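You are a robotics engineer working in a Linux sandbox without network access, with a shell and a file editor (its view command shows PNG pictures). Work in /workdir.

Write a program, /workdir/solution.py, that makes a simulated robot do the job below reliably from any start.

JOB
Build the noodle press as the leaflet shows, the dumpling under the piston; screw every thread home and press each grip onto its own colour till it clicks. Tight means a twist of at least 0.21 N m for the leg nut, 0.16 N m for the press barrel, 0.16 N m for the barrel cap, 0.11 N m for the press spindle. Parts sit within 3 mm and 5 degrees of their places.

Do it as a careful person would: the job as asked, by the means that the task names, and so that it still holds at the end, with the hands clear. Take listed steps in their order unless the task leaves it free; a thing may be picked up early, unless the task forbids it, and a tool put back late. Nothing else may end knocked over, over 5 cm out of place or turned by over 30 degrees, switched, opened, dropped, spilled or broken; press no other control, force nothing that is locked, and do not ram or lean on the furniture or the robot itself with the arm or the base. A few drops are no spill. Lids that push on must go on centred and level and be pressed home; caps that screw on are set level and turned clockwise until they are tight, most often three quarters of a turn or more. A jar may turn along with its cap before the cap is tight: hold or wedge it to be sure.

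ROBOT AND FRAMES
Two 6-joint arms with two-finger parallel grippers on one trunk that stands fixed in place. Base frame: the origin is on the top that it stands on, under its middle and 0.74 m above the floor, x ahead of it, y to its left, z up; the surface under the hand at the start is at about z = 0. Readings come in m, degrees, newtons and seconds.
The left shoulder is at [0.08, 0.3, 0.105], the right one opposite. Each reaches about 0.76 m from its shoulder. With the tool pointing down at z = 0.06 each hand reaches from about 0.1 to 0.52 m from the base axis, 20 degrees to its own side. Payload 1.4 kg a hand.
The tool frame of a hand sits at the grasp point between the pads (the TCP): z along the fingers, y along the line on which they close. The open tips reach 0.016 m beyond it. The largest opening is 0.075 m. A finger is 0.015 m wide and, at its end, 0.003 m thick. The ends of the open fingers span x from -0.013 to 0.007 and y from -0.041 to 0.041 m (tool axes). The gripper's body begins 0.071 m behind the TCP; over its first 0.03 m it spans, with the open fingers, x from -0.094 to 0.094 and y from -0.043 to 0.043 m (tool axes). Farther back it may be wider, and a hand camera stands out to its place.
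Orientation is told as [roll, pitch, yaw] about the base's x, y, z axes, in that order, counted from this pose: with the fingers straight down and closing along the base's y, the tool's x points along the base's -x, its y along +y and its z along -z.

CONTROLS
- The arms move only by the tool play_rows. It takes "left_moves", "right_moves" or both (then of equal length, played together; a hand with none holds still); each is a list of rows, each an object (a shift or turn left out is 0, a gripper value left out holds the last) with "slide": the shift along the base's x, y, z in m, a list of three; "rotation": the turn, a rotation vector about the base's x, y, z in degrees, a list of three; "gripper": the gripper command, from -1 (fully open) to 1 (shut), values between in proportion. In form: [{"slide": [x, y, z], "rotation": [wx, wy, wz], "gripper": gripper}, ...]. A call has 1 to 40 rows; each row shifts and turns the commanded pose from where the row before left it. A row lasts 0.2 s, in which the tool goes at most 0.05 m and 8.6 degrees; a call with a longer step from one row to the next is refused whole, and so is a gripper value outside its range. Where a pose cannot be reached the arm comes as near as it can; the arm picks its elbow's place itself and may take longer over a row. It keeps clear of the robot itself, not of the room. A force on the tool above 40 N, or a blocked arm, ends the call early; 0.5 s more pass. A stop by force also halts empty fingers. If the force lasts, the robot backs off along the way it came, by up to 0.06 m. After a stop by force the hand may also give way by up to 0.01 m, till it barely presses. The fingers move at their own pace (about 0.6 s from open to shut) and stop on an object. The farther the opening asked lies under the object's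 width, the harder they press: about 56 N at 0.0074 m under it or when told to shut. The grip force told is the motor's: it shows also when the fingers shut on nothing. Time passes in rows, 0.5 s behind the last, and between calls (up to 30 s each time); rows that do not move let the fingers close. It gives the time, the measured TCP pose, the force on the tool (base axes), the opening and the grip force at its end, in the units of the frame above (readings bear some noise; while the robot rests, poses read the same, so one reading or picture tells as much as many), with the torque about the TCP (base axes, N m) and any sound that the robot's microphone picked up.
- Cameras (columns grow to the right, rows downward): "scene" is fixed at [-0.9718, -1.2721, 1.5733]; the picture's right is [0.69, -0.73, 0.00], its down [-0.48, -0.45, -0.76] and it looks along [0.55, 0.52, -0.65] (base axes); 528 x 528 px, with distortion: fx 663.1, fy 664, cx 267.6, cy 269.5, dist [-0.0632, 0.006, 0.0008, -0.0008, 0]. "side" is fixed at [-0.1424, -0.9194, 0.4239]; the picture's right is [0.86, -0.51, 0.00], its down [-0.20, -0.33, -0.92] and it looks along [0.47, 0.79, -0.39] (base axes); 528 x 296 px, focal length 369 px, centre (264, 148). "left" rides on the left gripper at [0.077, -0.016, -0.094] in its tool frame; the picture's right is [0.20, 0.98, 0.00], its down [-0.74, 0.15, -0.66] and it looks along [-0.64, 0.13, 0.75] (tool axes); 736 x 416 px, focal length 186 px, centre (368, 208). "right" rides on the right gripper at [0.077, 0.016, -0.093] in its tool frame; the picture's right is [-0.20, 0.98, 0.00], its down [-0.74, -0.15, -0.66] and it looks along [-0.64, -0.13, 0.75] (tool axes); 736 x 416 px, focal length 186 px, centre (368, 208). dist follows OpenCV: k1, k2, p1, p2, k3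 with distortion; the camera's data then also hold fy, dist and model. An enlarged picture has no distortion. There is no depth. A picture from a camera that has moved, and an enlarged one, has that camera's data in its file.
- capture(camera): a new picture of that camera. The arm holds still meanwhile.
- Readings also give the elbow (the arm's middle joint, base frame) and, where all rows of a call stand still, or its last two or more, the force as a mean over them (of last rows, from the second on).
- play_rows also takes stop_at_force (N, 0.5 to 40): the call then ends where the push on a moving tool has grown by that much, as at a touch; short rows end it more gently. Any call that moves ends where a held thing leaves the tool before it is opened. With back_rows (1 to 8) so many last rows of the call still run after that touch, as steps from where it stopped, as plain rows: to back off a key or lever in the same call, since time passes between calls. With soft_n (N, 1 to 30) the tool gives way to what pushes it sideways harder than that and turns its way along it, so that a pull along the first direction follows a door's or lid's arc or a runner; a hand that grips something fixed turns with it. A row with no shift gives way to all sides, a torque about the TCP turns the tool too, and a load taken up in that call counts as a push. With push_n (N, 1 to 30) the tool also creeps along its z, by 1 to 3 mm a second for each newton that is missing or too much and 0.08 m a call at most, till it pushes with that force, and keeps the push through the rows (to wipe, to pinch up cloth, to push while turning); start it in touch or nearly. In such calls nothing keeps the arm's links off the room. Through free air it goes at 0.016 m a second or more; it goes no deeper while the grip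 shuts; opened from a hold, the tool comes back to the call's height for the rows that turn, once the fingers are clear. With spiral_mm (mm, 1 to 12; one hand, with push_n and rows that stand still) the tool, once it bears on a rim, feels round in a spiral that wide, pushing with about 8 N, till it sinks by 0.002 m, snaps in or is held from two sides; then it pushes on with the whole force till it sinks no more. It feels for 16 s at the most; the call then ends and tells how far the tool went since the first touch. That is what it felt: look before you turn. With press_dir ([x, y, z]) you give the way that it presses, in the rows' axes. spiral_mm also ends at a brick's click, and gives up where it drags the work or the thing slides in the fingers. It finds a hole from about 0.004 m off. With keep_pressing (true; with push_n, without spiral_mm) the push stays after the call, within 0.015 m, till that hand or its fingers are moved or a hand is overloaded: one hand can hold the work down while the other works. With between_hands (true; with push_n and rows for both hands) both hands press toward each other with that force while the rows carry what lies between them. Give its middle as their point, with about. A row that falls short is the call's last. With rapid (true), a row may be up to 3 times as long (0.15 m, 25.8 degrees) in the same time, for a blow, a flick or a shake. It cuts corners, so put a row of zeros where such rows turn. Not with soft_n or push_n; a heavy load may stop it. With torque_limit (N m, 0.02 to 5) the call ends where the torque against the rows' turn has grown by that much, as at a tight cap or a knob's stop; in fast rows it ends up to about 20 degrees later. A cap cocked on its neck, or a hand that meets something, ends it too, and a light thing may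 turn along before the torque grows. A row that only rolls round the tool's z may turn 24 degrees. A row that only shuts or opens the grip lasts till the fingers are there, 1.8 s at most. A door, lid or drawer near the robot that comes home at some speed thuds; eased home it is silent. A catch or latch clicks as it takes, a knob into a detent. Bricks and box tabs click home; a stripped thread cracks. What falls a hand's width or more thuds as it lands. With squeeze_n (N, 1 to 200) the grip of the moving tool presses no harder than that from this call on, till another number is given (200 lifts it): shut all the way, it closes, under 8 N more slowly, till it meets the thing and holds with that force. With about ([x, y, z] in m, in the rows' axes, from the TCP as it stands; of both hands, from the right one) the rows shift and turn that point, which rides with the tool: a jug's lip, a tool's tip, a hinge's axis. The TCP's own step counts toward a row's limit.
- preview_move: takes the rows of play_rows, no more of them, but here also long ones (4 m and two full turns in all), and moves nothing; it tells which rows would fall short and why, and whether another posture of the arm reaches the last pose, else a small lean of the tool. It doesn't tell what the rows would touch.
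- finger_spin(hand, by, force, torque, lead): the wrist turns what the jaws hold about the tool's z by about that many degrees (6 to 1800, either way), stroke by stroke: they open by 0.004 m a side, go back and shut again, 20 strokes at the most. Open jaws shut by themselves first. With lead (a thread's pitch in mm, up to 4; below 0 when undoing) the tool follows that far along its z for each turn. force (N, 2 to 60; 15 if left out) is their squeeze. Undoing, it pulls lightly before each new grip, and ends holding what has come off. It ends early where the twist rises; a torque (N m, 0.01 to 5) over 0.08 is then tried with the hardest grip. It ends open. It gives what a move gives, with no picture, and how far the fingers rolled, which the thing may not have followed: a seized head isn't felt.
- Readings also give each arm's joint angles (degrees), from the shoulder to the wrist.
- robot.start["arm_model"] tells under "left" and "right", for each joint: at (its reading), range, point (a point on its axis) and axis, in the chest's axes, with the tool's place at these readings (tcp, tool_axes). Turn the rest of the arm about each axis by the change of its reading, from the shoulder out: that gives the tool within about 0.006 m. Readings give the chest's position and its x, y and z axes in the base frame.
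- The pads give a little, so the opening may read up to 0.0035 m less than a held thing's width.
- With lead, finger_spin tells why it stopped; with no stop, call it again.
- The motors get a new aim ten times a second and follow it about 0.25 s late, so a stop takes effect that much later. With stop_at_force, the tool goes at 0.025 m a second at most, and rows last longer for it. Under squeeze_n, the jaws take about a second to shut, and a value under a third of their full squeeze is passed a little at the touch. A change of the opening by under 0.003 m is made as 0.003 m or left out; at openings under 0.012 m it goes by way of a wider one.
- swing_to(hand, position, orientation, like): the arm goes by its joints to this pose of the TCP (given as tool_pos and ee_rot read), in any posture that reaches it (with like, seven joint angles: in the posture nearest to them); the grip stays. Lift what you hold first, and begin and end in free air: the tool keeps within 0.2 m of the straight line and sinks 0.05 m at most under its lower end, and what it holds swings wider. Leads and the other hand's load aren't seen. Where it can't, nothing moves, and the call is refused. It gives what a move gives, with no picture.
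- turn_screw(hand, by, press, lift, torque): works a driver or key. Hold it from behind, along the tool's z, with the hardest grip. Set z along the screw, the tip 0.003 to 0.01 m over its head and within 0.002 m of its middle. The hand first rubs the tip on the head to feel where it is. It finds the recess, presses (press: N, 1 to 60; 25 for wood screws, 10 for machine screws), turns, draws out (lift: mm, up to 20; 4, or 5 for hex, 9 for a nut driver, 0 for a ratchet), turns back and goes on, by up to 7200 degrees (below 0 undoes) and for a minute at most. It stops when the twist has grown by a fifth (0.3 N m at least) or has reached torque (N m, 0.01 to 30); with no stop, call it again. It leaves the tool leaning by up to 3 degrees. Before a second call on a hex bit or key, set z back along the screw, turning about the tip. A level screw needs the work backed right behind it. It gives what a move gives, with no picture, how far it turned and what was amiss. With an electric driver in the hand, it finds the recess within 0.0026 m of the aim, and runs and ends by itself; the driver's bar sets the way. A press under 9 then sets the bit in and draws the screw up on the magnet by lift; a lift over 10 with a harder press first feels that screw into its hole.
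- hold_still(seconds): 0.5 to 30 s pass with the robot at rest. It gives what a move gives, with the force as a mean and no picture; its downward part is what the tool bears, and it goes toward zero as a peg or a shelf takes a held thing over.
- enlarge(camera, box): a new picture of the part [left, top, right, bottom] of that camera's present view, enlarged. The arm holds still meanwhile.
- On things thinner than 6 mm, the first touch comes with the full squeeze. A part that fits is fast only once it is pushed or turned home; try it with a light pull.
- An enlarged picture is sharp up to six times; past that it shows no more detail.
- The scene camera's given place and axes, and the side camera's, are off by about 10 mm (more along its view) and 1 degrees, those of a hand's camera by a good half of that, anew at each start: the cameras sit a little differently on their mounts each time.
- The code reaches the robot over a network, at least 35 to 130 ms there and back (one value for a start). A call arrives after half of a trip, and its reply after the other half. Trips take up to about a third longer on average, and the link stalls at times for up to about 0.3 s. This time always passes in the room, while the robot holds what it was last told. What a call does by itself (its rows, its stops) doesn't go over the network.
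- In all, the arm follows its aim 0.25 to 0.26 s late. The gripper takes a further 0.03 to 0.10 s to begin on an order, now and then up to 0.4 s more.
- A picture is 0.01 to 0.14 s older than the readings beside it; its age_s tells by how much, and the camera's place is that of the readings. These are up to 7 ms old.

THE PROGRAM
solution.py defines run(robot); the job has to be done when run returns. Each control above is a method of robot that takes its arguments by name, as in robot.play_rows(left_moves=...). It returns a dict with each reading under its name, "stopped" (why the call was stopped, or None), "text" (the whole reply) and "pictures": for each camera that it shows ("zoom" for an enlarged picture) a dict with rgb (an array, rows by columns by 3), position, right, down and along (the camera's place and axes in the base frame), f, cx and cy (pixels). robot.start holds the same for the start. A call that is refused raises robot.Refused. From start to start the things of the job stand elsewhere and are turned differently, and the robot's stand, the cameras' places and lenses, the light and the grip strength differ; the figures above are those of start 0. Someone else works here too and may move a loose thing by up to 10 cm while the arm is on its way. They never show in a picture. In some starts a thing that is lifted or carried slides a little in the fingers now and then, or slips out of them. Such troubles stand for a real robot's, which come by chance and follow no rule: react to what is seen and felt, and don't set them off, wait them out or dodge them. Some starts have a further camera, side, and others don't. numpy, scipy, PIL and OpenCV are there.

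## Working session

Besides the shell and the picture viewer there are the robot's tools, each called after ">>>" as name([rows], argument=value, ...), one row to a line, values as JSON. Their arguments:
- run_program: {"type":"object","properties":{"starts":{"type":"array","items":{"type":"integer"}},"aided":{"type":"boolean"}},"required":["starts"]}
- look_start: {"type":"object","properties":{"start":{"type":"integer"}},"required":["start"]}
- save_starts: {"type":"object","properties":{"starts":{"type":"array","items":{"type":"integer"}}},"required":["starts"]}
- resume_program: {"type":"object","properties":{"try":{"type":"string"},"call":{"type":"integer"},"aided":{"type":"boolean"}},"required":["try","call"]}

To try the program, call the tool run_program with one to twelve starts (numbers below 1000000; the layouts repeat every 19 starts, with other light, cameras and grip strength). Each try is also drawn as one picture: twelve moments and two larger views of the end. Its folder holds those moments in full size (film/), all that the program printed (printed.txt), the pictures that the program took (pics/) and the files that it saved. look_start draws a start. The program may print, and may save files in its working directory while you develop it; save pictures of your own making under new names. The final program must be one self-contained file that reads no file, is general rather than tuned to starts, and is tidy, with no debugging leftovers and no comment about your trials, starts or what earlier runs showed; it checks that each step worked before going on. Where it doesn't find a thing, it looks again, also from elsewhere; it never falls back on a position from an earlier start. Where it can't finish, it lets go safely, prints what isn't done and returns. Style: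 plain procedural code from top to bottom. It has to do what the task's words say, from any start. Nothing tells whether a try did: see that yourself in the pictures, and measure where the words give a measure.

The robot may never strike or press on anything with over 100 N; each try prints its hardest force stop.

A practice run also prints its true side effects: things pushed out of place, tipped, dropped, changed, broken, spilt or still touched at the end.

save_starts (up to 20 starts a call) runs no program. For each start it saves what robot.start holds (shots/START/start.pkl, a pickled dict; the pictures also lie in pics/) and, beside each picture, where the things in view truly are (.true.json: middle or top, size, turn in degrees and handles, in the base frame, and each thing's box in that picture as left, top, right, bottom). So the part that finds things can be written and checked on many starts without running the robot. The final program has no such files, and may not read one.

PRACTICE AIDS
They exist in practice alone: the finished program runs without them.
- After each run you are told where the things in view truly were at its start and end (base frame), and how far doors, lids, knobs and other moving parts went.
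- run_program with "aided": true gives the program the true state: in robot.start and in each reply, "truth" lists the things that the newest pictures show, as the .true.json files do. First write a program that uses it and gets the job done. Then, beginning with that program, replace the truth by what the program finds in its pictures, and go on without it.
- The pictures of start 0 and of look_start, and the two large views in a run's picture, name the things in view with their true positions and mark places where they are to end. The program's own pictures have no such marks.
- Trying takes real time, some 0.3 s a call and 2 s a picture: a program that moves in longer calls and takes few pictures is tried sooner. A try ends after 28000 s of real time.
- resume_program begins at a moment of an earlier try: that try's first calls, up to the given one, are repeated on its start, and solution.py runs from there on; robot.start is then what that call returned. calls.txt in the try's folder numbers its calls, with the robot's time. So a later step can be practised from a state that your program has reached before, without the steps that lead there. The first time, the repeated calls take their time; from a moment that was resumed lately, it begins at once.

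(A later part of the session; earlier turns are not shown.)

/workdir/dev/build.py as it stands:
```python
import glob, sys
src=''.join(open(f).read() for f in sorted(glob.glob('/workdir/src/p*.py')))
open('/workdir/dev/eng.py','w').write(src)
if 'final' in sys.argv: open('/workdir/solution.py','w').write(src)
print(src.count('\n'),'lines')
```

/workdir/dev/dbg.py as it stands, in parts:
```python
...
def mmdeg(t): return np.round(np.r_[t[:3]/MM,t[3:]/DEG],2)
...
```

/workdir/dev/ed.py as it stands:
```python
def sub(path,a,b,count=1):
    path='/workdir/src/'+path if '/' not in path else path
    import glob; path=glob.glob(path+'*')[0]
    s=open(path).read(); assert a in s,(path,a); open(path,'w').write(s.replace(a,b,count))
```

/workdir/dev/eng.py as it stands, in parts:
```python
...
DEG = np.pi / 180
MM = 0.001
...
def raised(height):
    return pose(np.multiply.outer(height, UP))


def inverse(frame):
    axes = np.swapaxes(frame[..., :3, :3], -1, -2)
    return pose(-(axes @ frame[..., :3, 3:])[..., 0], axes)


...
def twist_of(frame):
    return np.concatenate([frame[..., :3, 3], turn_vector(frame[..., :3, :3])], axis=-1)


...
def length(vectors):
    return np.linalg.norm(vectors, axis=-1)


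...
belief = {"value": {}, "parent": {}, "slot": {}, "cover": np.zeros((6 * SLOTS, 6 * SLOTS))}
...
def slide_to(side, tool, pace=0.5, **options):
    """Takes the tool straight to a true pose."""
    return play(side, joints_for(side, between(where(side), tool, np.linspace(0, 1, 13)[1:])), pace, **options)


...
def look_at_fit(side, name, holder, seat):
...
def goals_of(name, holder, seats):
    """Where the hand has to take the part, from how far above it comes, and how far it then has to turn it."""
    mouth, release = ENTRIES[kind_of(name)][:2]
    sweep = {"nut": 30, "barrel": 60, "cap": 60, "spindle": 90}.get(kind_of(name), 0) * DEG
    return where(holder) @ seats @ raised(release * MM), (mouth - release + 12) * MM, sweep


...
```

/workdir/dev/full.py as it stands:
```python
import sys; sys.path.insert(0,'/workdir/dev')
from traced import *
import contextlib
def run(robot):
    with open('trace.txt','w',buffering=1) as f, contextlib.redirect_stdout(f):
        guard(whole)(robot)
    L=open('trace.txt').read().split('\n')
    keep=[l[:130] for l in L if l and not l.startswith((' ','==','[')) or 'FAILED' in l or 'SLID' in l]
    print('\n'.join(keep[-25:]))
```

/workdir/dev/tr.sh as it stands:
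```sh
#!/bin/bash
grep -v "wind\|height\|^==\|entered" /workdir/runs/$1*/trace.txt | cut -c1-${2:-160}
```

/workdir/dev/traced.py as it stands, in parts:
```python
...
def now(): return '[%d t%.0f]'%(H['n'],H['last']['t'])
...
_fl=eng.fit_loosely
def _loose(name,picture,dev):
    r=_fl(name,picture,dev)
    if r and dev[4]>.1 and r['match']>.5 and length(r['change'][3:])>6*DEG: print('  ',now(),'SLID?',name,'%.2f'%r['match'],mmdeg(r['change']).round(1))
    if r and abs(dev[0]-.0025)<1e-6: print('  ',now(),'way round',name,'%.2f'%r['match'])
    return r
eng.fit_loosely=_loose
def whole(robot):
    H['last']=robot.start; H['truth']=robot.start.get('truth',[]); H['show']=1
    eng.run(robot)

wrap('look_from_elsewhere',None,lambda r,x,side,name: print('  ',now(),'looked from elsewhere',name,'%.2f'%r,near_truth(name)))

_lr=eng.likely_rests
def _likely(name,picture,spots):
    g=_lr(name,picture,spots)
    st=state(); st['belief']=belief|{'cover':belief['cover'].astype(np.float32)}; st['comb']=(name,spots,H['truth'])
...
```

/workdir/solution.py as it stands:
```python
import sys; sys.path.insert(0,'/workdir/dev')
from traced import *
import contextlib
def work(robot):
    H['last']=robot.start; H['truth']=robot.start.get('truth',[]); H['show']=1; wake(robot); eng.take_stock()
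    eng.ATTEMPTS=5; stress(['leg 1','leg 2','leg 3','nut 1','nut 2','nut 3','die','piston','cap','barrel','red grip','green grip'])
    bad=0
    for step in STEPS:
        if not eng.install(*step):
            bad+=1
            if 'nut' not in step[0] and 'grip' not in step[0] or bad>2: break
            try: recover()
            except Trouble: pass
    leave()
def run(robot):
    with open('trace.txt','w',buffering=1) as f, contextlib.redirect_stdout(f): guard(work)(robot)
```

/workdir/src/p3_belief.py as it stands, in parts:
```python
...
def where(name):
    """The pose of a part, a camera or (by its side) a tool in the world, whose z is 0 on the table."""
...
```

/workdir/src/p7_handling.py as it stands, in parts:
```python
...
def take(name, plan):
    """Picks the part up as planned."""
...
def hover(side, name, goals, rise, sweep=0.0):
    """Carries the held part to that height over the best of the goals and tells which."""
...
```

```bash
cd /workdir && cat dev/harness.py
```

```text
import sys, time, pickle, traceback, os
from dbg import *
import eng
H={'n':0,'log':[],'truth':{},'t0':time.time(),'verbose':False,'last':None}
_order=eng.order
def order(control,**kw):
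    t=time.time()
    H['n']+=1
    try: r=_order(control,**kw)
    except Trouble: print('   [%d] TROUBLE in order'%H['n']); raise
    H['wait']=H.get('wait',0)+time.time()-t
    if r.get('truth'): H['truth']=r['truth']
    d={k:v for k,v in r.items() if k not in('pictures',)}
    d['pictures']={c:{a:b for a,b in p.items() if a!='rgb'} for c,p in r.get('pictures',{}).items()}
    H['log'].append((H['n'],control,kw,d))
    if 'left_tool_pos' in r: H['last']=r
    extra=[l for l in r.get('text','').split('\n') if l and not l.startswith(('left_','right_','chest','t:','left joints','right joints','truth','stops so far'))] if control not in('capture','enlarge','preview_move') else []
    if extra: print('   [%d] %s'%(H['n'],' | '.join(extra)[:200]))
    return r
eng.order=order
def state(): return dict(belief=belief,parts=list(parts),arms=arms,rig={k:v for k,v in rig.items() if k!='robot'},n=H['n'])
def checkpoint(label):
    pickle.dump(state(),open('ck_%d.pkl'%H['n'],'wb'))
    print('== [%d] %s  sim %.0f real %.0f (waiting %.0f)'%(H['n'],label,H['last']['t'] if H['last'] else 0,time.time()-H['t0'],H.get('wait',0)))
def restore(run,n,robot=None):
    import glob
    s=pickle.load(open(glob.glob(f'/workdir/runs/{run}*/ck_{n}.pkl')[0],'rb'))
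    belief.update(s['belief']); parts.clear(); parts.update({k:SHAPES[kind_of(k)] for k in s['parts']})
    for k in SIDES: arms[k].clear(); arms[k].update(s['arms'][k])
    rig.update(s['rig']); rig['robot']=robot; H['n']=s['n']
    rig.setdefault('last seen',{}); rig.setdefault('taken from',{}); rig.setdefault('base astray',False); rig.setdefault('unrest',0); rig.setdefault('done',[]); rig.setdefault('mat',np.zeros((0,3)))
    if robot is not None and 'told' not in arms['left']: note_reading(robot.start); [start_afresh(s) for s in SIDES]
    if robot is not None: note_reading(robot.start); H['last']=robot.start; H['truth']=robot.start.get('truth',[])
    if 'mount 1' not in parts:
        add_part("pole", pose(-ROOT["left"]), FIXED, "left root")
        for number, side in enumerate(SIDES, 1): add_part(f"mount {number}", raised(-ROOT[side][2]), FIXED, side + " root")
def dump(): pickle.dump(H['log'],open('log.pkl','wb'))
def gauge(tr):
    """world <- truth transform from matched parts"""
    A=[];B=[]
    for n in('base','dish','plate','barrel','cap','spindle','die','piston'):
        if n in parts and n in tr: A.append(tr[n][:2,3]); B.append(where(n)[:2,3])
    A=np.array(A);B=np.array(B)
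    k=length(A-B-(A-B)[0])<.04; A=A[k];B=B[k]
    a=A-A.mean(0);b=B-B.mean(0); ang=np.arctan2((a[:,0]*b[:,1]-a[:,1]*b[:,0]).sum(),(a*b).sum()+1e-9)
    return pose([*B.mean(0),0])@spin(2,ang)@pose([*-A.mean(0),0])
def compare(truth):
    tr=truth_poses(truth); G=gauge(tr); print('  gauge',mmdeg(twist_of(G))[[0,1,5]],end=' '); errs=[]
    for n,T in tr.items():
        c=[m for m in parts if kind_of(m)==kind_of(n)]; T=G@T
        if not c: continue
        ax=SHAPES[kind_of(n)]['middle']*[0,0,1]; mid=apply(T,ax); m=min(c,key=lambda m:length(apply(where(m),ax)-mid)); d=(apply(where(m),ax)-mid)/MM
        if length(d)>4: print('OFF',n,d.round(0),end='; ')
        else: errs.append(length(d))
    print('median %.1f'%np.median(errs),'missing:',[n for n in LOOSE_PARTS+('leaflet','spindle') if n not in parts])
def guard(work):
    def run(robot):
        try: work(robot)
        except Exception: traceback.print_exc(file=sys.stdout)
        finally: checkpoint('end'); dump()
    return run
def save(pic,name,**kw): cv2.imwrite(name+'.png',overlay(pic,**kw)[:,:,::-1])
PICS=[]
_track_all=eng.track_all
def track_all(picture,first=()):
    r=_track_all(picture,first)
    if H.get('show'):
        open('matches.txt','a').write('[%d] '%H['n']+' '.join('%s %.2f'%(k,v) for k,v in r.items() if v is not None)+'\n')
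        st=state(); st['belief']=belief|{'cover':belief['cover'].astype(np.float32)}
        pickle.dump((st,{'rgb':cv2.imencode('.jpg',picture['rgb'],[cv2.IMWRITE_JPEG_QUALITY,97])[1],'f':picture['f'],'cx':picture['centre'][0]+.5,'cy':picture['centre'][1]+.5},picture['side']),open('s%04d.pkl'%H['n'],'wb'))
    return r
eng.track_all=track_all
def tell(label,side,name=None,frame=None):
    r=H['last']
    print('[%d] t%.0f %s'%(H['n'],r['t'],label),'F',np.round(r.get(side+'_mean force',r[side+'_wrist_force']),1),'T',np.round(r[side+'_ft_torque'],2),'gap %.1f/%.0fN'%(r[side+'_finger_gap']/MM,r[side+'_finger_force']),'' if name is None else mmdeg(miss_of(name,frame)).round(1))
def truth_of(word):
    return [(t['centre'],t['yaw'],t['tilt'],t['foot_top_z']) for t in H['truth'] if word in t['name']]

def snapshot(path):
    s,shot,side=pickle.load(open(path,'rb'))
    if shot['rgb'].ndim<3: shot['rgb']=cv2.imdecode(shot['rgb'],1); s['belief']['cover']=s['belief']['cover'].astype(float)+1e-11*np.eye(len(s['belief']['cover']))
    belief.update(s['belief']); parts.clear(); parts.update({k:SHAPES[kind_of(k)] for k in s['parts']})
    for k in SIDES: arms[k].clear(); arms[k].update(s['arms'][k])
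    rig.update(s['rig']); return prepare(side,shot)
```

```bash
cd /workdir && PYTHONPATH=dev python - <<'E'
from ed import sub
sub('pa','''    take(name, plan)
    return plan["side"], seats[hover(plan["side"], name, *goals_of(name, holder, seats))]
''','''    take(name, plan)
    for _ in range(3):
        in_hand = belief["value"][name]
        seat = seats[hover(plan["side"], name, *goals_of(name, holder, seats))]
        look_at_fit(plan["side"], name, holder, seat)
        if length(twist_of(inverse(in_hand) @ belief["value"][name])[3:]) < 8 * DEG:
            break
    return plan["side"], seat
''')
sub('p8','''    for attempt in range(8):
        look_at_fit(side, name, holder, seat)
        mouth =''','''    for attempt in range(8):
        mouth =''')
sub('p8','''        slide_to(side, raised(8 * MM - miss[2]) @ where(side), 0.2)
    slide_to''','''        slide_to(side, raised(8 * MM - miss[2]) @ where(side), 0.2)
        look_at_fit(side, name, holder, seat)
    slide_to''')
E
python dev/build.py && cp dev/full.py solution.py && grep "^==" runs/049*/trace.txt | tail -20; python - <<'E'
import collections
L=[l.split() for l in open('/workdir/runs/049_start1/calls.txt')]
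c=collections.Counter(); t=collections.Counter(); prev=0
for l in L:
    c[l[3]]+=1; t[l[3]]+=float(l[1])-prev; prev=float(l[1])
print(c,t)
E
```

```text
2428 lines
== [91] stock  sim 89 real 73 (waiting 57)
== [126] dish  sim 125 real 100 (waiting 81)
== [167] leg 1  sim 171 real 142 (waiting 120)
== [198] leg 2  sim 206 real 175 (waiting 150)
== [231] leg 3  sim 244 real 209 (waiting 182)
== [264] plate  sim 278 real 241 (waiting 211)
== [346] nut 1  sim 429 real 402 (waiting 368)
== [438] nut 2  sim 582 real 560 (waiting 522)
== [614] nut 3  sim 826 real 852 (waiting 806)
== [650] die  sim 861 real 890 (waiting 842)
== [704] barrel  sim 951 real 1003 (waiting 951)
== [733] dumpling  sim 983 real 1031 (waiting 977)
== [764] piston  sim 1016 real 1066 (waiting 1010)
== [862] cap  sim 1152 real 1254 (waiting 1194)
== [934] spindle  sim 1224 real 1352 (waiting 1285)
== [936] end  sim 1234 real 1355 (waiting 1288)
Counter({'play_rows': 689, 'enlarge': 168, 'preview_move': 42, 'capture': 37}) Counter({'play_rows': 1181.6000000000001, 'enlarge': 30.900000000000084, 'preview_move': 17.5000000000001, 'capture': 3.8999999999998467})
```

>>> run_program(starts=[2], aided=true)

```text
start 2: the program ran to its end; ended at 244 s after 199 calls; force stops 0; side effects: np dish is still touched; picture: runs/064_start2/film.png
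truly, at the start (base frame, m): press base middle [0.188, -0.054, 0.018], turned 107.0 degrees; noodle dish middle [0.168, 0.456, 0.014], turned -174.0 degrees; press leg middle [0.411, -0.177, 0.054], turned -81.0 degrees; press leg middle [0.419, -0.226, 0.054], turned -81.0 degrees; press leg middle [0.427, -0.276, 0.054], turned -81.0 degrees; press top plate middle [0.255, 0.209, 0.009], turned 97.0 degrees; noodle die middle [0.441, 0.003, 0.008], turned 168.0 degrees; rice dumpling middle [0.516, 0.412, 0.018], turned 87.0 degrees; press piston middle [0.155, -0.424, 0.015], turned -28.0 degrees; leg nut middle [0.343, -0.241, 0.007], turned -87.0 degrees; leg nut middle [0.164, -0.274, 0.007], turned -24.0 degrees; leg nut middle [0.428, -0.44, 0.007], turned -16.0 degrees; press barrel middle [0.332, 0.402, 0.039], turned 110.0 degrees; barrel cap middle [0.306, -0.463, 0.014], turned -24.0 degrees; press spindle middle [0.437, -0.335, 0.046], turned 9.0 degrees; red spindle grip middle [0.254, -0.279, 0.011], turned 138.0 degrees
truly, at the end (base frame, m): press base middle [0.188, -0.054, 0.018], turned 107.0 degrees; noodle dish middle [0.17, 0.458, 0.041], turned -170.0 degrees; press leg middle [0.411, -0.177, 0.054], turned -81.0 degrees; press leg middle [0.419, -0.226, 0.054], turned -81.0 degrees; press leg middle [0.427, -0.276, 0.054], turned -81.0 degrees; press top plate middle [0.255, 0.209, 0.009], turned 97.0 degrees; noodle die middle [0.441, 0.003, 0.008], turned 168.0 degrees; rice dumpling middle [0.516, 0.412, 0.018], turned 87.0 degrees; press piston middle [0.155, -0.424, 0.015], turned -28.0 degrees; leg nut middle [0.343, -0.241, 0.007], turned -87.0 degrees; leg nut middle [0.164, -0.274, 0.007], turned -24.0 degrees; leg nut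 middle [0.428, -0.44, 0.007], turned -16.0 degrees; press barrel middle [0.332, 0.402, 0.039], turned 110.0 degrees; barrel cap middle [0.306, -0.463, 0.014], turned -24.0 degrees; press spindle middle [0.437, -0.335, 0.046], turned 9.0 degrees; red spindle grip middle [0.254, -0.279, 0.011], turned 138.0 degrees
Traceback (most recent call last):
TypeError: _loose() takes 3 positional arguments but 4 were given
```

```bash
cd /workdir && grep "^==" runs/064*/trace.txt | tail -20; dev/tr.sh 064 150 | tail -150
```

```text
== [180] stock  sim 226 real 198 (waiting 159)
== [199] end  sim 243 real 211 (waiting 171)
  gauge [-9.09 -3.69  1.22] OFF dumpling [-516. -453.   -5.]; median 1.4 missing: []
[182 t228] take dish left cost 0.77 placing 0.53 tilt 33 [ 0.149  0.457 -0.   ]
Traceback (most recent call last):
  File "/workdir/dev/harness.py", line 58, in run
    try: work(robot)
         ~~~~^^^^^^^
  File "/workdir/dev/traced.py", line 44, in whole
    eng.run(robot)
    ~~~~~~~^^^^^^^
  File "/workdir/dev/eng.py", line 2422, in run
    if not install(*step):
           ~~~~~~~^^^^^^^
  File "/workdir/dev/traced.py", line 10, in g
    r=f(*a,**k)
  File "/workdir/dev/eng.py", line 2392, in install
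    side = put_in(name, holder, seats)
  File "/workdir/dev/eng.py", line 2313, in put_in
    side, seat = bring(name, holder, seats)
                 ~~~~~^^^^^^^^^^^^^^^^^^^^^
  File "/workdir/dev/eng.py", line 2294, in bring
    take(name, plan)
    ~~~~^^^^^^^^^^^^
  File "/workdir/dev/traced.py", line 10, in g
    r=f(*a,**k)
  File "/workdir/dev/eng.py", line 1836, in take
    check_held(side, name, inspect(side, name)[0])
                           ~~~~~~~^^^^^^^^^^^^
  File "/workdir/dev/eng.py", line 1712, in inspect
    matches = track_all(picture, dict.fromkeys(names)) if picture else {}
              ~~~~~~~~~^^^^^^^^^^^^^^^^^^^^^^^^^^^^^^^
  File "/workdir/dev/harness.py", line 66, in track_all
    r=_track_all(picture,first)
  File "/workdir/dev/eng.py", line 812, in track_all
    return {name: track(name, picture) for name in [*first, *others]}
                  ~~~~~^^^^^^^^^^^^^^^
  File "/workdir/dev/eng.py", line 796, in track
    loose = fit_loosely(name, picture, *shift)
TypeError: _loose() takes 3 positional arguments but 4 were given
```

```bash
cd /workdir && python - <<'E'
import re
s=open('dev/traced.py').read()
s=s.replace("def _loose(name,picture,dev):\n    r=_fl(name,picture,dev)\n    if r and dev[4]>.1 and r['match']>.5 and length(r['change'][3:])>6*DEG: print('  ',now(),'SLID?',name,'%.2f'%r['match'],mmdeg(r['change']).round(1))",
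"def _loose(name,picture,dev,*a):\n    r=_fl(name,picture,dev,*a)")
s=s.replace("eng.fit_loosely=_loose\n","""eng.fit_loosely=_loose
_tk=eng.track
def _track(name,picture):
    v=belief['value'][name]; r=_tk(name,picture)
    if belief['parent'][name] in SIDES:
        d=twist_of(inverse(v)@belief['value'][name])
        if length(d[3:5])>5*DEG or length(d[:3])>4*MM: print('  ',now(),'SLID',name,'%.2f'%r,mmdeg(d).round(1))
    return r
eng.track=_track
""")
open('dev/traced.py','w').write(s)
E
cat src/p6_finding.py
```

```text
# ---------------------------------------------------------------- looking and finding

LOOSE_PARTS = ("rack", "plate", "dish", "barrel", "cap", "die", "piston", "dumpling",
               "nut 1", "nut 2", "nut 3", "red grip", "green grip")
TIPS = {  # by how many degrees a part is tipped as it usually rests on the table, and as it may after a fall
    "dish": (0, 180), "leg": (90, 0), "plate": (0, 180), "nut": (0, 90, 180), "die": (0, 90, 180), "barrel": (0, 98, 180),
    "dumpling": (0, 90), "piston": (0, 90, 129), "cap": (0, 90, 138, 180), "spindle": (90,),
    "red grip": (90, 0, 180), "green grip": (90, 0, 180)}
FIRST_LOOKS = ((38, 0.24, 0.21, 14, 0), (0, 0.24, 0.21, 14, 0), (60, 0.19, 0.17, 6, 15), (20, 0.33, 0.2, 16, 50))
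WIDE = {"f": 186, "centre": np.array([367.5, 207.5]), "size": np.array([736, 416])}
BOTH_WAYS = np.vstack([np.eye(3), -np.eye(3)])
LEAFLET_PLACES = np.stack(np.meshgrid(np.arange(0.42, 0.66, 0.008), np.arange(-0.5, 0.5, 0.008), 0), axis=-1).reshape(-1, 3)


def photograph(side):
    shot = order("capture", camera=side)["pictures"][side]
    if "table" not in arms[side]:
        arms[side]["table"] = table_colour(side, shot)
    return prepare(side, shot)


def close_up(side, points, margin=1.25):
    """An enlarged picture that holds these world points; None where they are out of view."""
    seen = apply(inverse(where(side + " camera")), points)
    pixels = np.clip(pixels_of(WIDE, seen[seen[:, 2] > 0.02]), -40, WIDE["size"] + 40)
    if not inside(WIDE, pixels).any():
        return None
    low, high = pixels.min(axis=0), pixels.max(axis=0)
    half = WIDE["size"] / 2 * np.clip(margin * ((high - low) / WIDE["size"]).max(), 1 / 6, 0.9)
    centre = np.clip((low + high) / 2, half, WIDE["size"] - half)
    box = [int(value) for value in np.r_[centre - half, centre + half]]
    return prepare(side, order("enlarge", camera=side, box=box)["pictures"]["zoom"])


def corners_of(name):
    return apply(where(name), parts[name]["corners"])


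def ground_under(side, f, centre, pixels, height=0.0):
    """Where the rays through these pixels meet a level plane; far away for those that don't."""
    camera = where(side + " camera")
    rays = np.concatenate([(pixels - centre) / f, np.ones(pixels.shape[:-1] + (1,))], axis=-1) @ camera[:3, :3].T
    return camera[:3, 3] + rays * (camera[2, 3] - height) / np.maximum(-rays[..., 2:], 0.05)


def in_work_area(points):
    return (points[..., 0] > -0.1) & (points[..., 0] < 0.68) & (np.abs(points[..., 1]) < 0.8)


def coarse_pixels(rgb):
    rows, columns = np.mgrid[2:rgb.shape[0]:4, 2:rgb.shape[1]:4]
    return np.dstack([columns, rows])


def table_colour(side, shot):
    pixels = coarse_pixels(shot["rgb"]).reshape(-1, 2)
    ground = ground_under(side, shot["f"], np.array([shot["cx"], shot["cy"]]), pixels)
    colours = hues(shot["rgb"])[pixels[:, 1], pixels[:, 0]]
    colours = colours[(ground[:, 0] > 0.1) & (ground[:, 0] < 0.45) & (np.abs(ground[:, 1]) < 0.45)]
    return np.median(colours[colours[:, 2] > np.percentile(colours[:, 2], 90) - 0.6], axis=0)


def open_view(picture, skip=()):
    """The pixels that show neither the robot nor a known part."""
    side, pixels = picture["side"], coarse_pixels(picture["rgb"])
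    ground = ground_under(side, picture["f"], picture["centre"], pixels.reshape(-1, 2), -0.002)
    eye = where(side + " camera")[:3, 3]
    covered = hidden_by_robot(side, eye, ground) | hidden_by_parts(eye, ground, skip)
    covered = cv2.resize(covered.reshape(pixels.shape[:2]).astype(np.uint8), picture["size"], interpolation=cv2.INTER_NEAREST)
    return cv2.dilate(covered, np.ones((5, 5))) == 0


def silhouette(model, frame, picture):
    mask = np.zeros(picture["size"][::-1], np.uint8)
    seen = inverse(where(picture["side"] + " camera")) @ frame
    for hull in model["hulls"]:
        pixels = np.clip(pixels_of(picture, apply(seen, hull)), -4000, 4000)
        cv2.fillConvexPoly(mask, cv2.convexHull((pixels * 4).astype(np.int32)), 1, shift=2)
    return mask


def on_table(name, turned_so):
    """The pose in which a part that is turned so touches the table, with its middle over the origin."""
    model = SHAPES[kind_of(name)]
    frame = turned_so @ pose(-model["middle"])
    return raised(-apply(frame, model["corners"])[:, 2].min()) @ frame


def resting_poses(name, fallen):
    """The ways in which a part can lie on the table, each with the angle by which it is tipped."""
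    repeats, poses = SHAPES[kind_of(name)]["repeats"], []
    for tip in TIPS.get(kind_of(name), (0,))[:None if fallen else 1]:
        period = 360 if tip % 180 else 360 / repeats if repeats else 1
        poses += [(tip, spin(2, yaw * DEG) @ on_table(name, spin(0, tip * DEG))) for yaw in np.arange(0, period, 15)]
    return poses


def match_blob(name, picture, blob, view, fallen):
    """How well the part's outline can cover a blob of pixels, and the pose at which it does."""
    model, side = SHAPES[kind_of(name)], picture["side"]
    moments = cv2.moments(blob, True)
    middle = np.array([moments["m10"], moments["m01"]]) / moments["m00"]
    best = (0.0, None, 0)
    for tip, frame in resting_poses(name, fallen):
        height = apply(frame, model["middle"])[2]
        ground = ground_under(side, picture["f"], picture["centre"], middle, height)
        frame, overlap = pose(ground - height * UP) @ frame, 0.0
        for _ in range(3):
            drawn = silhouette(model, frame, picture) & view
            own = cv2.moments(drawn, True)
            if not 0.4 < own["m00"] / moments["m00"] < 3:
                break
            shared = cv2.countNonZero(drawn & blob)
            overlap = shared / (own["m00"] + moments["m00"] - shared)
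            best = max(best, (overlap, frame, tip), key=lambda one: one[0])
            own_middle = np.array([own["m10"], own["m01"]]) / own["m00"]
            frame = pose(ground - ground_under(side, picture["f"], picture["centre"], own_middle, height)) @ frame
    return best


def blobs_of(picture, colour, view):
    mask = picture["masks"]["warm" if colour == "red" else colour].astype(np.uint8) & view
    mask = cv2.morphologyEx(cv2.morphologyEx(mask, cv2.MORPH_CLOSE, np.ones((3, 3))), cv2.MORPH_OPEN, np.ones((3, 3)))
    for contour in cv2.findContours(mask, cv2.RETR_EXTERNAL, cv2.CHAIN_APPROX_SIMPLE)[0]:
        ground = ground_under(picture["side"], picture["f"], picture["centre"], contour[:, 0].mean(axis=0), 0.015)
        near = length(ground - where(picture["side"] + " camera")[:3, 3]) < 0.6
        if cv2.contourArea(contour) > 25 and near and in_work_area(ground) and ("leaflet" in parts or ground[0] < 0.44):
            blob = cv2.drawContours(np.zeros_like(mask), [contour], 0, 1, -1) & view
            if picture["masks"][colour][blob > 0].mean() > 0.4:
                yield blob


def try_part(name, frame, picture, unevenness=0):
    """Fits a part that is not yet known, starting at a guessed pose, and leaves the belief as it was."""
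    before = belief["cover"].copy()
    add_part(name, frame, FIXED)
    sideways = 3 + 40 * parts[name]["radius"] + deviations_of(name, picture["side"] + " camera")[:3].max() / MM
    uneven = np.maximum(unevenness, (1.5, 5) if name == "dumpling" else (0.05, 0.05))
    loosen(name, spread(sideways, *uneven, 7))
    result = best_fit(name, picture, 2)
    result = result and result | {"name": name, "frame": frame, "loosened": belief["cover"]}
    del parts[name]
    belief["cover"] = before
    return result


def adopt(results):
    """Takes in the best of the tried parts if it matches well enough."""
    best = max(filter(None, results), key=lambda result: result["match"], default=None)
    if not best or best["match"] < 0.55 or best["extent"] < 250:
        return False
    add_part(best["name"], best["frame"], FIXED)
    belief["cover"] = best["loosened"]
    absorb(*best["update"])
    return True


def spot_parts(picture, wanted, fallen=False):
    """Looks for these parts by colour and outline, and takes in those that a close-up bears out."""
    side = picture["side"]
    for colour in ("dark", "brown", "red", "brass", "green", "pale"):
        missing = [name for name in wanted if name not in parts and SHAPES[kind_of(name)]["colour"] == colour]
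        view = open_view(picture).astype(np.uint8) if missing else None
        for blob in blobs_of(picture, colour, view) if missing else ():
            names = {kind_of(name): name for name in missing[::-1] if name not in parts}.values()
            guesses = [(name, *match_blob(name, picture, blob, view, fallen)) for name in names]
            guesses = [guess for guess in guesses if guess[1] > 0.45]
            if not guesses:
                continue
            name, _, frame, _ = max(guesses, key=lambda guess: guess[1])
            zoomed = close_up(side, apply(frame, SHAPES[kind_of(name)]["corners"]), 1.5) or picture
            results = []
            for name, _, frame, tip in guesses:
                middle = pose(apply(frame, SHAPES[kind_of(name)]["middle"]))
                for yaw in (0, np.pi) if tip % 180 or name == "rack" else (0,):
                    results.append(try_part(name, middle @ spin(2, yaw) @ inverse(middle) @ frame, zoomed, 6 * fallen))
            adopt(results)


def vote_for_leaflet(picture):
    """The leaflet stands where a sheet of its size is full of lines and has bare surroundings."""
    across, up = np.meshgrid(np.linspace(-0.235, 0.235, 17), np.linspace(-0.07, 1.07, 11))
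    on_sheet = ((np.abs(across) < 0.21) & (up > 0) & (up < 1)).ravel()
    sheet = np.dstack([np.where(up > 0, 0.157, 0.3) * up, across, 0.266 * np.maximum(up, 0)]).reshape(-1, 3)
    seen = apply(inverse(where(picture["side"] + " camera")), LEAFLET_PLACES[:, None] + sheet)
    pixels = pixels_of(picture, seen)
    spots = spots_of(picture, pixels)
    busy = picture["distances"].min(axis=0)[spots] < 0.011 * picture["f"] / seen[..., 2]
    shown = inside(picture, pixels) & open_view(picture)[spots]
    rig["votes"] = rig.get("votes", 0) + (shown * np.where(on_sheet, busy - 0.5, 0.4 - 1.2 * busy)).sum(axis=1)


def place_leaflet():
    if "leaflet" not in parts and np.max(rig.get("votes", 0)) > 100:
        add_part("leaflet", pose(LEAFLET_PLACES[np.argmax(rig["votes"])]), spread(6, 1, 0.5, 1))


def fill_rack(picture):
    """Finds the legs and the spindle in the rack, whichever way round the rack and the spindle's bar stand."""
    if "rack" not in parts or "spindle" in parts or rig.get("rack filled"):
        return
    zoomed = close_up(picture["side"], np.vstack([corners_of("rack"), corners_of("rack") + 0.08 * UP]), 1.1) or picture
    rack = belief["value"]["rack"]
    guesses = [(way, way @ pose([0, RACK_SLOTS[3] * MM, 6 * MM]) @ bar)
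               for way in rack @ spin(2, np.array([0, np.pi])) for bar in spin(2, np.array([0, np.pi]))]
    scores = [pin_colours(zoomed, spindle) for _, spindle in guesses]
    if max(scores) > 1.0:
        way, spindle = guesses[np.argmax(scores)]
        believe("rack", way, spread(2, 0.05, 0.05, 1))
        add_part("spindle", inverse(way) @ spindle, spread(1, 0.2, 1, 2), "rack")
        for number, y in enumerate(RACK_SLOTS[:3], 1):
            add_part(f"leg {number}", pose([0, y * MM, 6 * MM]), spread(1, 0.2, 0.3, 2), "rack")
        rig["rack filled"] = True
        track_all(zoomed, ["rack"])


def pin_colours(picture, spindle):
    """From 0 to 2: how much red and green shows where a spindle at this pose has its red and its green pin."""
    total = 0.0
    for colour, x in PIN_X.items():
        seen = apply(inverse(where(picture["side"] + " camera")) @ spindle, np.array([(x, 0, z) for z in range(62, 78)]) * MM)
        pixels = pixels_of(picture, seen)
        off = cv2.distanceTransform((~picture["masks"][colour]).astype(np.uint8), cv2.DIST_L2, 3)[spots_of(picture, pixels)]
        total += np.mean(inside(picture, pixels) & (off < 4 * MM * picture["f"] / seen[:, 2]))
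    return total


def note_mat(picture):
    """Keeps the green places on the table in mind, so as to set nothing down on the mat."""
    pixels = coarse_pixels(picture["rgb"])[picture["masks"]["green"][2::4, 2::4] & open_view(picture)[2::4, 2::4]]
    ground = ground_under(picture["side"], picture["f"], picture["centre"], pixels)
    near = length(ground - where(picture["side"] + " camera")[:3, 3]) < 0.55
    rig["mat"] = np.unique(np.vstack([rig["mat"], ground[near].round(2)]), axis=0)


def look_round(side, wanted, fallen=False):
    """One wide picture: corrects the belief and looks for what is missing."""
    picture = photograph(side)
    for name, match in track_all(picture).items():
        if match is not None and belief["parent"][name] is None and name not in ("base", "rack", "leaflet"):
            rig["misses"][name] = rig["misses"].get(name, 0) + 1 if match < 0.3 else 0
            if rig["misses"][name] > 1:
                rig["misses"][name] = 0
                lose(name)
    if "leaflet" not in parts:
        vote_for_leaflet(picture)
        place_leaflet()
    spot_parts(picture, wanted, fallen)
    fill_rack(picture)
    note_mat(picture)
    return picture


def posture(side, swing, reach, height, tilt, roll):
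    """Joint readings for a tool swung inward, reaching out, tilted outward and rolled inward by so much."""
    inward = -DEG if side == "left" else DEG
    tool = pose(ROOT[side] * [1, 1, 0]) @ spin(2, swing * inward) @ pose([reach, 0, height])
    return joints_for(side, tool @ spin(1, -tilt * DEG) @ spin(2, roll * inward) @ DOWNWARD)


def park(side):
    """Swings an arm out of the other's way."""
    home = posture(side, -60, 0.22, 0.24, 22, 0)
    return length(arms[side]["joints"] - home) < 6 * DEG or travel(side, home)


def viewpoints(side, target, distances, elevations=(35, 85)):
    """Joint readings, with room around the arm, at which its camera sees the target clear of its fingers."""
    def some(low, high):
        return chance.uniform(low, high, 5000)

    eyes = pose(target) @ spin(2, some(-np.pi, np.pi)) @ spin(1, (90 - some(*elevations)) * DEG) @ raised(some(*distances))
    cameras = eyes @ DOWNWARD @ spin(2, some(-np.pi, np.pi)) @ spin(0, -some(14, 28) * DEG) @ spin(1, some(-20, 20) * DEG)
    joints = joints_for(side, cameras @ inverse(belief["value"][side + " camera"]))
    joints = joints[joint_room(joints) > 4 * DEG][:300]
    return joints[room_at(side, joints) > TRAVEL_ROOM + 0.007]


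def glimpse_base(side):
    """Takes the base for the dark blob that fits it best, as a rough first guess."""
    picture = photograph(side)
    view = open_view(picture, rig["done"]).astype(np.uint8)
    guesses = [match_blob("base", picture, blob, view, False)[:2] for blob in blobs_of(picture, "dark", view)
               if blob.sum() > 1500]
    overlap, frame = max(guesses, key=lambda guess: guess[0], default=(0, None))
    return frame if overlap > 0.6 else None


def find_base():
    """Looks about until it has the base in a close view, and tells which arm saw it."""
    for view in FIRST_LOOKS:
        for side in SIDES:
            park(OTHER[side])
            rough = glimpse_base(side) if travel(side, posture(side, *view)) else None
            if rough is None:
                continue
            side = "left" if rough[1, 3] > 0 else "right"
            park(OTHER[side])
            choices = viewpoints(side, rough[:3, 3], (0.24, 0.32), (50, 85))
            if not len(choices) or not travel(side, choices[np.argmin(length(choices[:, 4:]))]):
                continue
            rough = glimpse_base(side)
            if rough is not None:
                picture = close_up(side, apply(rough, SHAPES["base"]["corners"]), 1.3)
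                rough = pose(rough[:3, 3]) @ spin(2, heading(rig["last seen"].get("base", rough)))
                if adopt([try_part("base", rough @ spin(2, yaw * DEG), picture) for yaw in range(-54, 60, 12)]):
                    return side
    raise Trouble("the base was not found")


def calibrate(side):
    """Learns an arm's errors by looking at the base from postures that differ as much as they can."""
    park(OTHER[side])
    choices = np.vstack([viewpoints(side, middle_of("base"), (0.2, 0.42), (30, 85)) for _ in range(2)])
    choices = choices[(np.abs(choices[:, 4]) < 45 * DEG) & (np.abs(choices[:, 5]) < 95 * DEG)]
    seen = []
    for number in range(8):
        if not len(choices):
            break
        if number:
            apart = length(choices[:, None] - np.array(seen)).min(axis=1)
            index = np.argmin(np.abs(apart - 0.3 * number))
        else:
            index = np.argmin(length(choices - arms[side]["joints"]) if "table" in arms[side] else length(choices[:, 4:]))
        seen.append(choices[index])
        if travel(side, choices[index]):
            wide = photograph(side)
            zoomed = close_up(side, corners_of("base"), 1.2) or wide
            for picture in (wide, zoomed):
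                if number == 0:
                    doubt_arm(side)
                    doubt("base", spread(40, 0, 0, 4) * (not arms[OTHER[side]].get("calibrated")))
                track("base", picture)
            vote_for_leaflet(wide)
    arms[side]["calibrated"] = True


def well_seen(side, joints, cells):
    """Which places on the table the camera sees near, steeply and clear of the fingers at these joint readings."""
    cameras = true_chain(side, joints)[..., 6, :, :] @ belief["value"][side + " camera"]
    seen = apply(inverse(cameras), cells)
    pixels = pixels_of(WIDE, seen)
    clear = inside(WIDE, pixels, 25) & (pixels[..., 1] < 165 + 0.5 * np.maximum(np.abs(pixels[..., 0] - 368) - 110, 0))
    return clear * np.clip((cameras[..., 2:3, 3] / length(seen) - 0.45) / 0.25, 0, 1)


def explore(wanted, centre, reach, views, fallen=False):
    """Looks over the table, first within that reach of the centre, till all the wanted parts are found."""
    cells = np.stack(np.meshgrid(np.arange(-0.04, 0.66, 0.04), np.arange(-0.76, 0.78, 0.04), 0), axis=-1).reshape(-1, 3)
    worth = 1 / (1 + (length(cells - centre) / reach) ** 6)
    if "leaflet" in parts:
        worth *= distance_to(parts["leaflet"], apply(inverse(where("leaflet")), cells + 0.01 * UP)) > 0
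    side = "left" if centre[1] > 0 else "right"
    for _ in range(views):
        if all(name in parts for name in wanted):
            return True
        crowd = (length(cells[:, None] - cells) < 0.12) @ worth * chance.uniform(0.7, 1, len(cells))
        target = cells[np.argmax(crowd * worth * np.where((cells[:, 1] > 0) == (side == "left"), 2, 1))]
        if abs(target[1]) > 0.06 or chance.random() < 0.3:
            side = "left" if target[1] > 0 else "right"
        park(OTHER[side])
        choices = viewpoints(side, target, (0.2, 0.4), (40, 88))
        if len(choices):
            gains = well_seen(side, choices, cells) @ worth / (1 + 0.3 * length(choices - arms[side]["joints"]))
            if travel(side, choices[np.argmax(gains)]):
                look_round(side, [name for name in wanted if fallen or name in LOOSE_PARTS], fallen)
                eye = where(side + " camera")[:3, 3]
                worth *= 1 - 0.8 * well_seen(side, arms[side]["joints"], cells) * ~hidden_by_parts(eye, cells)
        worth[length(cells - target) < 0.06] *= 0.5
    return all(name in parts for name in wanted)


def ledges(centre):
    """The places round the centre, on and close beside the known things, where a fallen part may have come to lie."""
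    steps = np.arange(-0.16, 0.16, 0.004)
    points = np.stack(np.meshgrid(steps, steps, np.arange(0, 0.12, 0.002)), axis=-1) + centre * [1, 1, 0]
    room = np.full(points.shape[:3], 9.0)
    for name, model in parts.items():
        near = length(points - middle_of(name)) < model["radius"] + 0.03
        room[near] = np.minimum(room[near], distance_to(model, apply(inverse(where(name)), points[near])))
    solid_here = room < 1.3 * MM
    solid_here[..., 0] = room[..., :8].min(axis=-1) < 0.03
    covered = np.any([solid_here[..., above:above - 9] for above in range(1, 9)], axis=0)
    return points[:, :, :-9][solid_here[..., :-9] & ~covered]


def strange_edges(picture):
    """The picture without the edges that the robot and the known parts account for."""
    known = (~open_view(picture, parts)).astype(np.uint8)
    for name in [name for name in parts if parts[name]["edges"]]:
        samples, seen = visible_edges(name, picture)[0], inverse(where(picture["side"] + " camera")) @ where(name)
        ends = [pixels_of(picture, apply(seen, samples[:, :3] + share * samples[:, 3:])) for share in (-0.5, 0.5)]
        cv2.polylines(known, list(np.stack(ends, axis=1).round().astype(np.int32)), False, 1, 5)
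    return picture | {"distances": edge_maps(picture["edges"] & (known == 0), picture["angle"])}


def likely_rests(name, picture, spots):
    """The poses at these spots in which the part would account for most of the picture's strange edges."""
    model, camera, strange = SHAPES[kind_of(name)], where(picture["side"] + " camera"), strange_edges(picture)
    off_colour, guesses = colour_distances(picture, model["colour"]), []
    for _, rest in resting_poses(name, True):
        seen = inverse(camera) @ pose(spots.mean(axis=0)) @ rest
        samples = outline(model, inverse(seen)[:3, 3])[0]
        samples = samples[~behind_part(model, inverse(seen)[:3, 3], samples[:, :3])]
        samples = samples[::1 + len(samples) // 80]
        _, normals, spacing, scale, _ = project_edges(picture, seen, samples)
        pixels = pixels_of(picture, apply(inverse(camera), apply(rest, samples[:, :3]) + spots[:, None]))
        misses = edge_distances(strange, pixels, normals, off_colour) / scale / (1.2 * MM + 0.02 * model["radius"])
        scores = 1 / (1 + misses**2) @ spacing / spacing.sum()
        guesses.append((scores.max(), pose(spots[scores.argmax()]) @ rest))
    return sorted(guesses, key=lambda guess: -guess[0])[:4]


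def comb(name, centre, views):
    """Looks for a fallen part by its edges alone, on and between the known things; tells whether it was found."""
    spots, side = ledges(centre), "left" if centre[1] > 0 else "right"
    tiles = np.unique((spots / 0.08).round(), axis=0, return_inverse=True)[1].ravel()
    tiles = [spots[tiles == number] for number in np.unique(tiles)]
    tiles.sort(key=lambda tile: length(tile.mean(axis=0) - centre))
    park(OTHER[side])
    for view in range(views if tiles else 0):
        choices = viewpoints(side, spots.mean(axis=0), (0.18, 0.3), (35, 60) if view % 2 else (60, 88))
        if not len(choices) or not travel(side, choices[np.argmax(well_seen(side, choices, spots[::40]).sum(axis=1))]):
            continue
        look_round(side, [name], True)
        for tile in tiles:
            if name not in parts and well_seen(side, arms[side]["joints"], tile).mean() > 0.2:
                picture = close_up(side, np.vstack([tile + way * SHAPES[kind_of(name)]["radius"] for way in BOTH_WAYS]), 1)
                guesses = likely_rests(name, picture, tile)
                adopt([try_part(name, frame, picture, 9) for score, frame in guesses if score > 0.45])
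        if name in parts:
            return True
    return False


def wake(robot):
    """Takes the first readings and lifts both hands above everything that stands on the table."""
    rig.update({"robot": robot, "floor": 0.1, "unrest": 0.0, "done": [], "mat": np.zeros((0, 3)),
                "misses": {}, "last seen": {}, "taken from": {}, "base astray": False})
    for side in SIDES:
        doubt_arm(side)
    note_reading(robot.start)
    add_part("pole", pose(-ROOT["left"]), FIXED, "left root")
    for number, side in enumerate(SIDES, 1):
        add_part(f"mount {number}", raised(-ROOT[side][2]), FIXED, side + " root")
    for side in SIDES:
        start_afresh(side)
        swing = arms[side]["joints"][0] / DEG * (-1 if side == "left" else 1)
        play(side, joint_line(arms[side]["joints"], posture(side, swing, 0.3, 0.2, 15, 0))[1:])


def take_stock():
    """Calibrates both arms and finds every part."""
    side = find_base()
    calibrate(side)
    calibrate(OTHER[side])
    place_leaflet()
    explore(LOOSE_PARTS + ("spindle",), middle_of("base") + [0.05, 0, 0], 0.45, 40)
    rig["floor"] = 0.0
```

```bash
cd /workdir && cat dev/sh.py; grep -n "dumpling" runs/064*/matches.txt | cut -c1-220 | head; wc -l runs/064*/matches.txt; cut -d' ' -f1 runs/064*/matches.txt | tr '\n' ' '
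```

```text
# usage: sh.py run cols [numbers or a-b ...]  -> pics/a.png overlays drawn from snapshots
from harness import *
import glob
run=sorted(glob.glob('/workdir/runs/%s*'%sys.argv[1]))[-1]; cols=int(sys.argv[2])
fs=sorted(glob.glob(run+'/s[0-9]*.pkl')); sel=[]
for a in sys.argv[3:]:
    lo,hi=(map(int,a.split('-')) if '-' in a else (int(a),int(a)))
    sel+=[f for f in fs if lo<=int(f[-8:-4])<=hi]
ims=[]
for f in sel[:24]:
    i=np.ascontiguousarray(overlay(snapshot(f))[:,:,::-1]); size={1:(736,416),2:(736,416),3:(480,271)}.get(cols,(400,226))
    i=cv2.resize(i,size,interpolation=cv2.INTER_AREA)
    cv2.putText(i,f[-8:-4],(5,20),0,.6,(255,255,255),2); ims.append(i)
h,w=ims[0].shape[:2]; rows=-(-len(ims)//cols)
W=np.zeros((rows*h,cols*w,3),np.uint8)
for k,i in enumerate(ims): W[k//cols*h:k//cols*h+h,k%cols*w:k%cols*w+w]=i
cv2.imwrite('/workdir/pics/a.png',W); print(run,len(ims),'of',len(sel),W.shape)
7:[110] base 0.95 plate 0.90 leg 1 0.61 leg 2 0.66 leg 3 0.76 piston 0.90 die 0.87 dumpling 0.73 green grip 0.87 nut 2 0.99 nut 1 0.86 leaflet 0.99 rack 0.86
16:[145] base 0.90 plate 0.90 barrel 0.84 dumpling 0.60 piston 0.59 die 0.69 green grip 0.92 leaflet 1.00
17:[150] base 0.91 spindle 0.76 leg 2 0.93 leg 3 0.89 leg 1 0.80 cap 0.86 die 0.76 nut 1 1.00 green grip 0.82 dumpling 0.75 nut 3 0.90 nut 2 1.00 leaflet 1.00 rack 0.49
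18:[152] base 0.86 spindle 0.80 leg 3 0.78 leg 2 0.89 leg 1 0.86 cap 0.93 piston 0.77 red grip 0.89 nut 3 0.91 green grip 0.88 dumpling 0.67 nut 1 0.97 nut 2 0.96 rack 0.76
19:[155] base 0.94 plate 0.88 leg 1 0.68 leg 2 0.74 leg 3 0.82 die 0.80 cap 0.21 dumpling 0.75 piston 0.92 green grip 0.94 red grip 0.91 nut 2 0.96 leaflet 1.00 rack 0.72
22:[165] base 0.88 spindle 0.87 plate 1.00 leg 3 0.80 leg 2 0.71 leg 1 0.90 cap 0.93 piston 0.78 red grip 0.94 green grip 0.87 dumpling 0.61 nut 1 0.96 nut 3 0.90 nut 2 0.99 leaflet 1.00 rack 0.79
23:[168] base 0.95 spindle 0.76 leg 3 0.80 leg 2 0.66 leg 1 0.78 cap 0.87 die 0.78 red grip 0.84 green grip 0.81 nut 1 1.00 dumpling 0.89 nut 3 0.91 nut 2 0.98 leaflet 1.00 rack 0.61
24:[172] base 0.93 spindle 0.89 leg 1 0.90 leg 2 0.76 leg 3 0.84 piston 0.94 red grip 0.95 green grip 0.89 dumpling 0.73 nut 1 0.97 nut 2 1.00 nut 3 0.94 leaflet 1.00 rack 0.76
30 runs/064_start2/matches.txt
[79] [86] [89] [95] [102] [105] [110] [116] [120] [123] [126] [129] [133] [137] [142] [145] [150] [152] [155] [157] [160] [165] [168] [172] [177] [179] [186] [187] [192] [196] 
```

```bash
cd /workdir && python dev/sh.py 064 2 110 145 168 172
```

```text
/workdir/runs/064_start2 4 of 4 (832, 1472, 3)
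```

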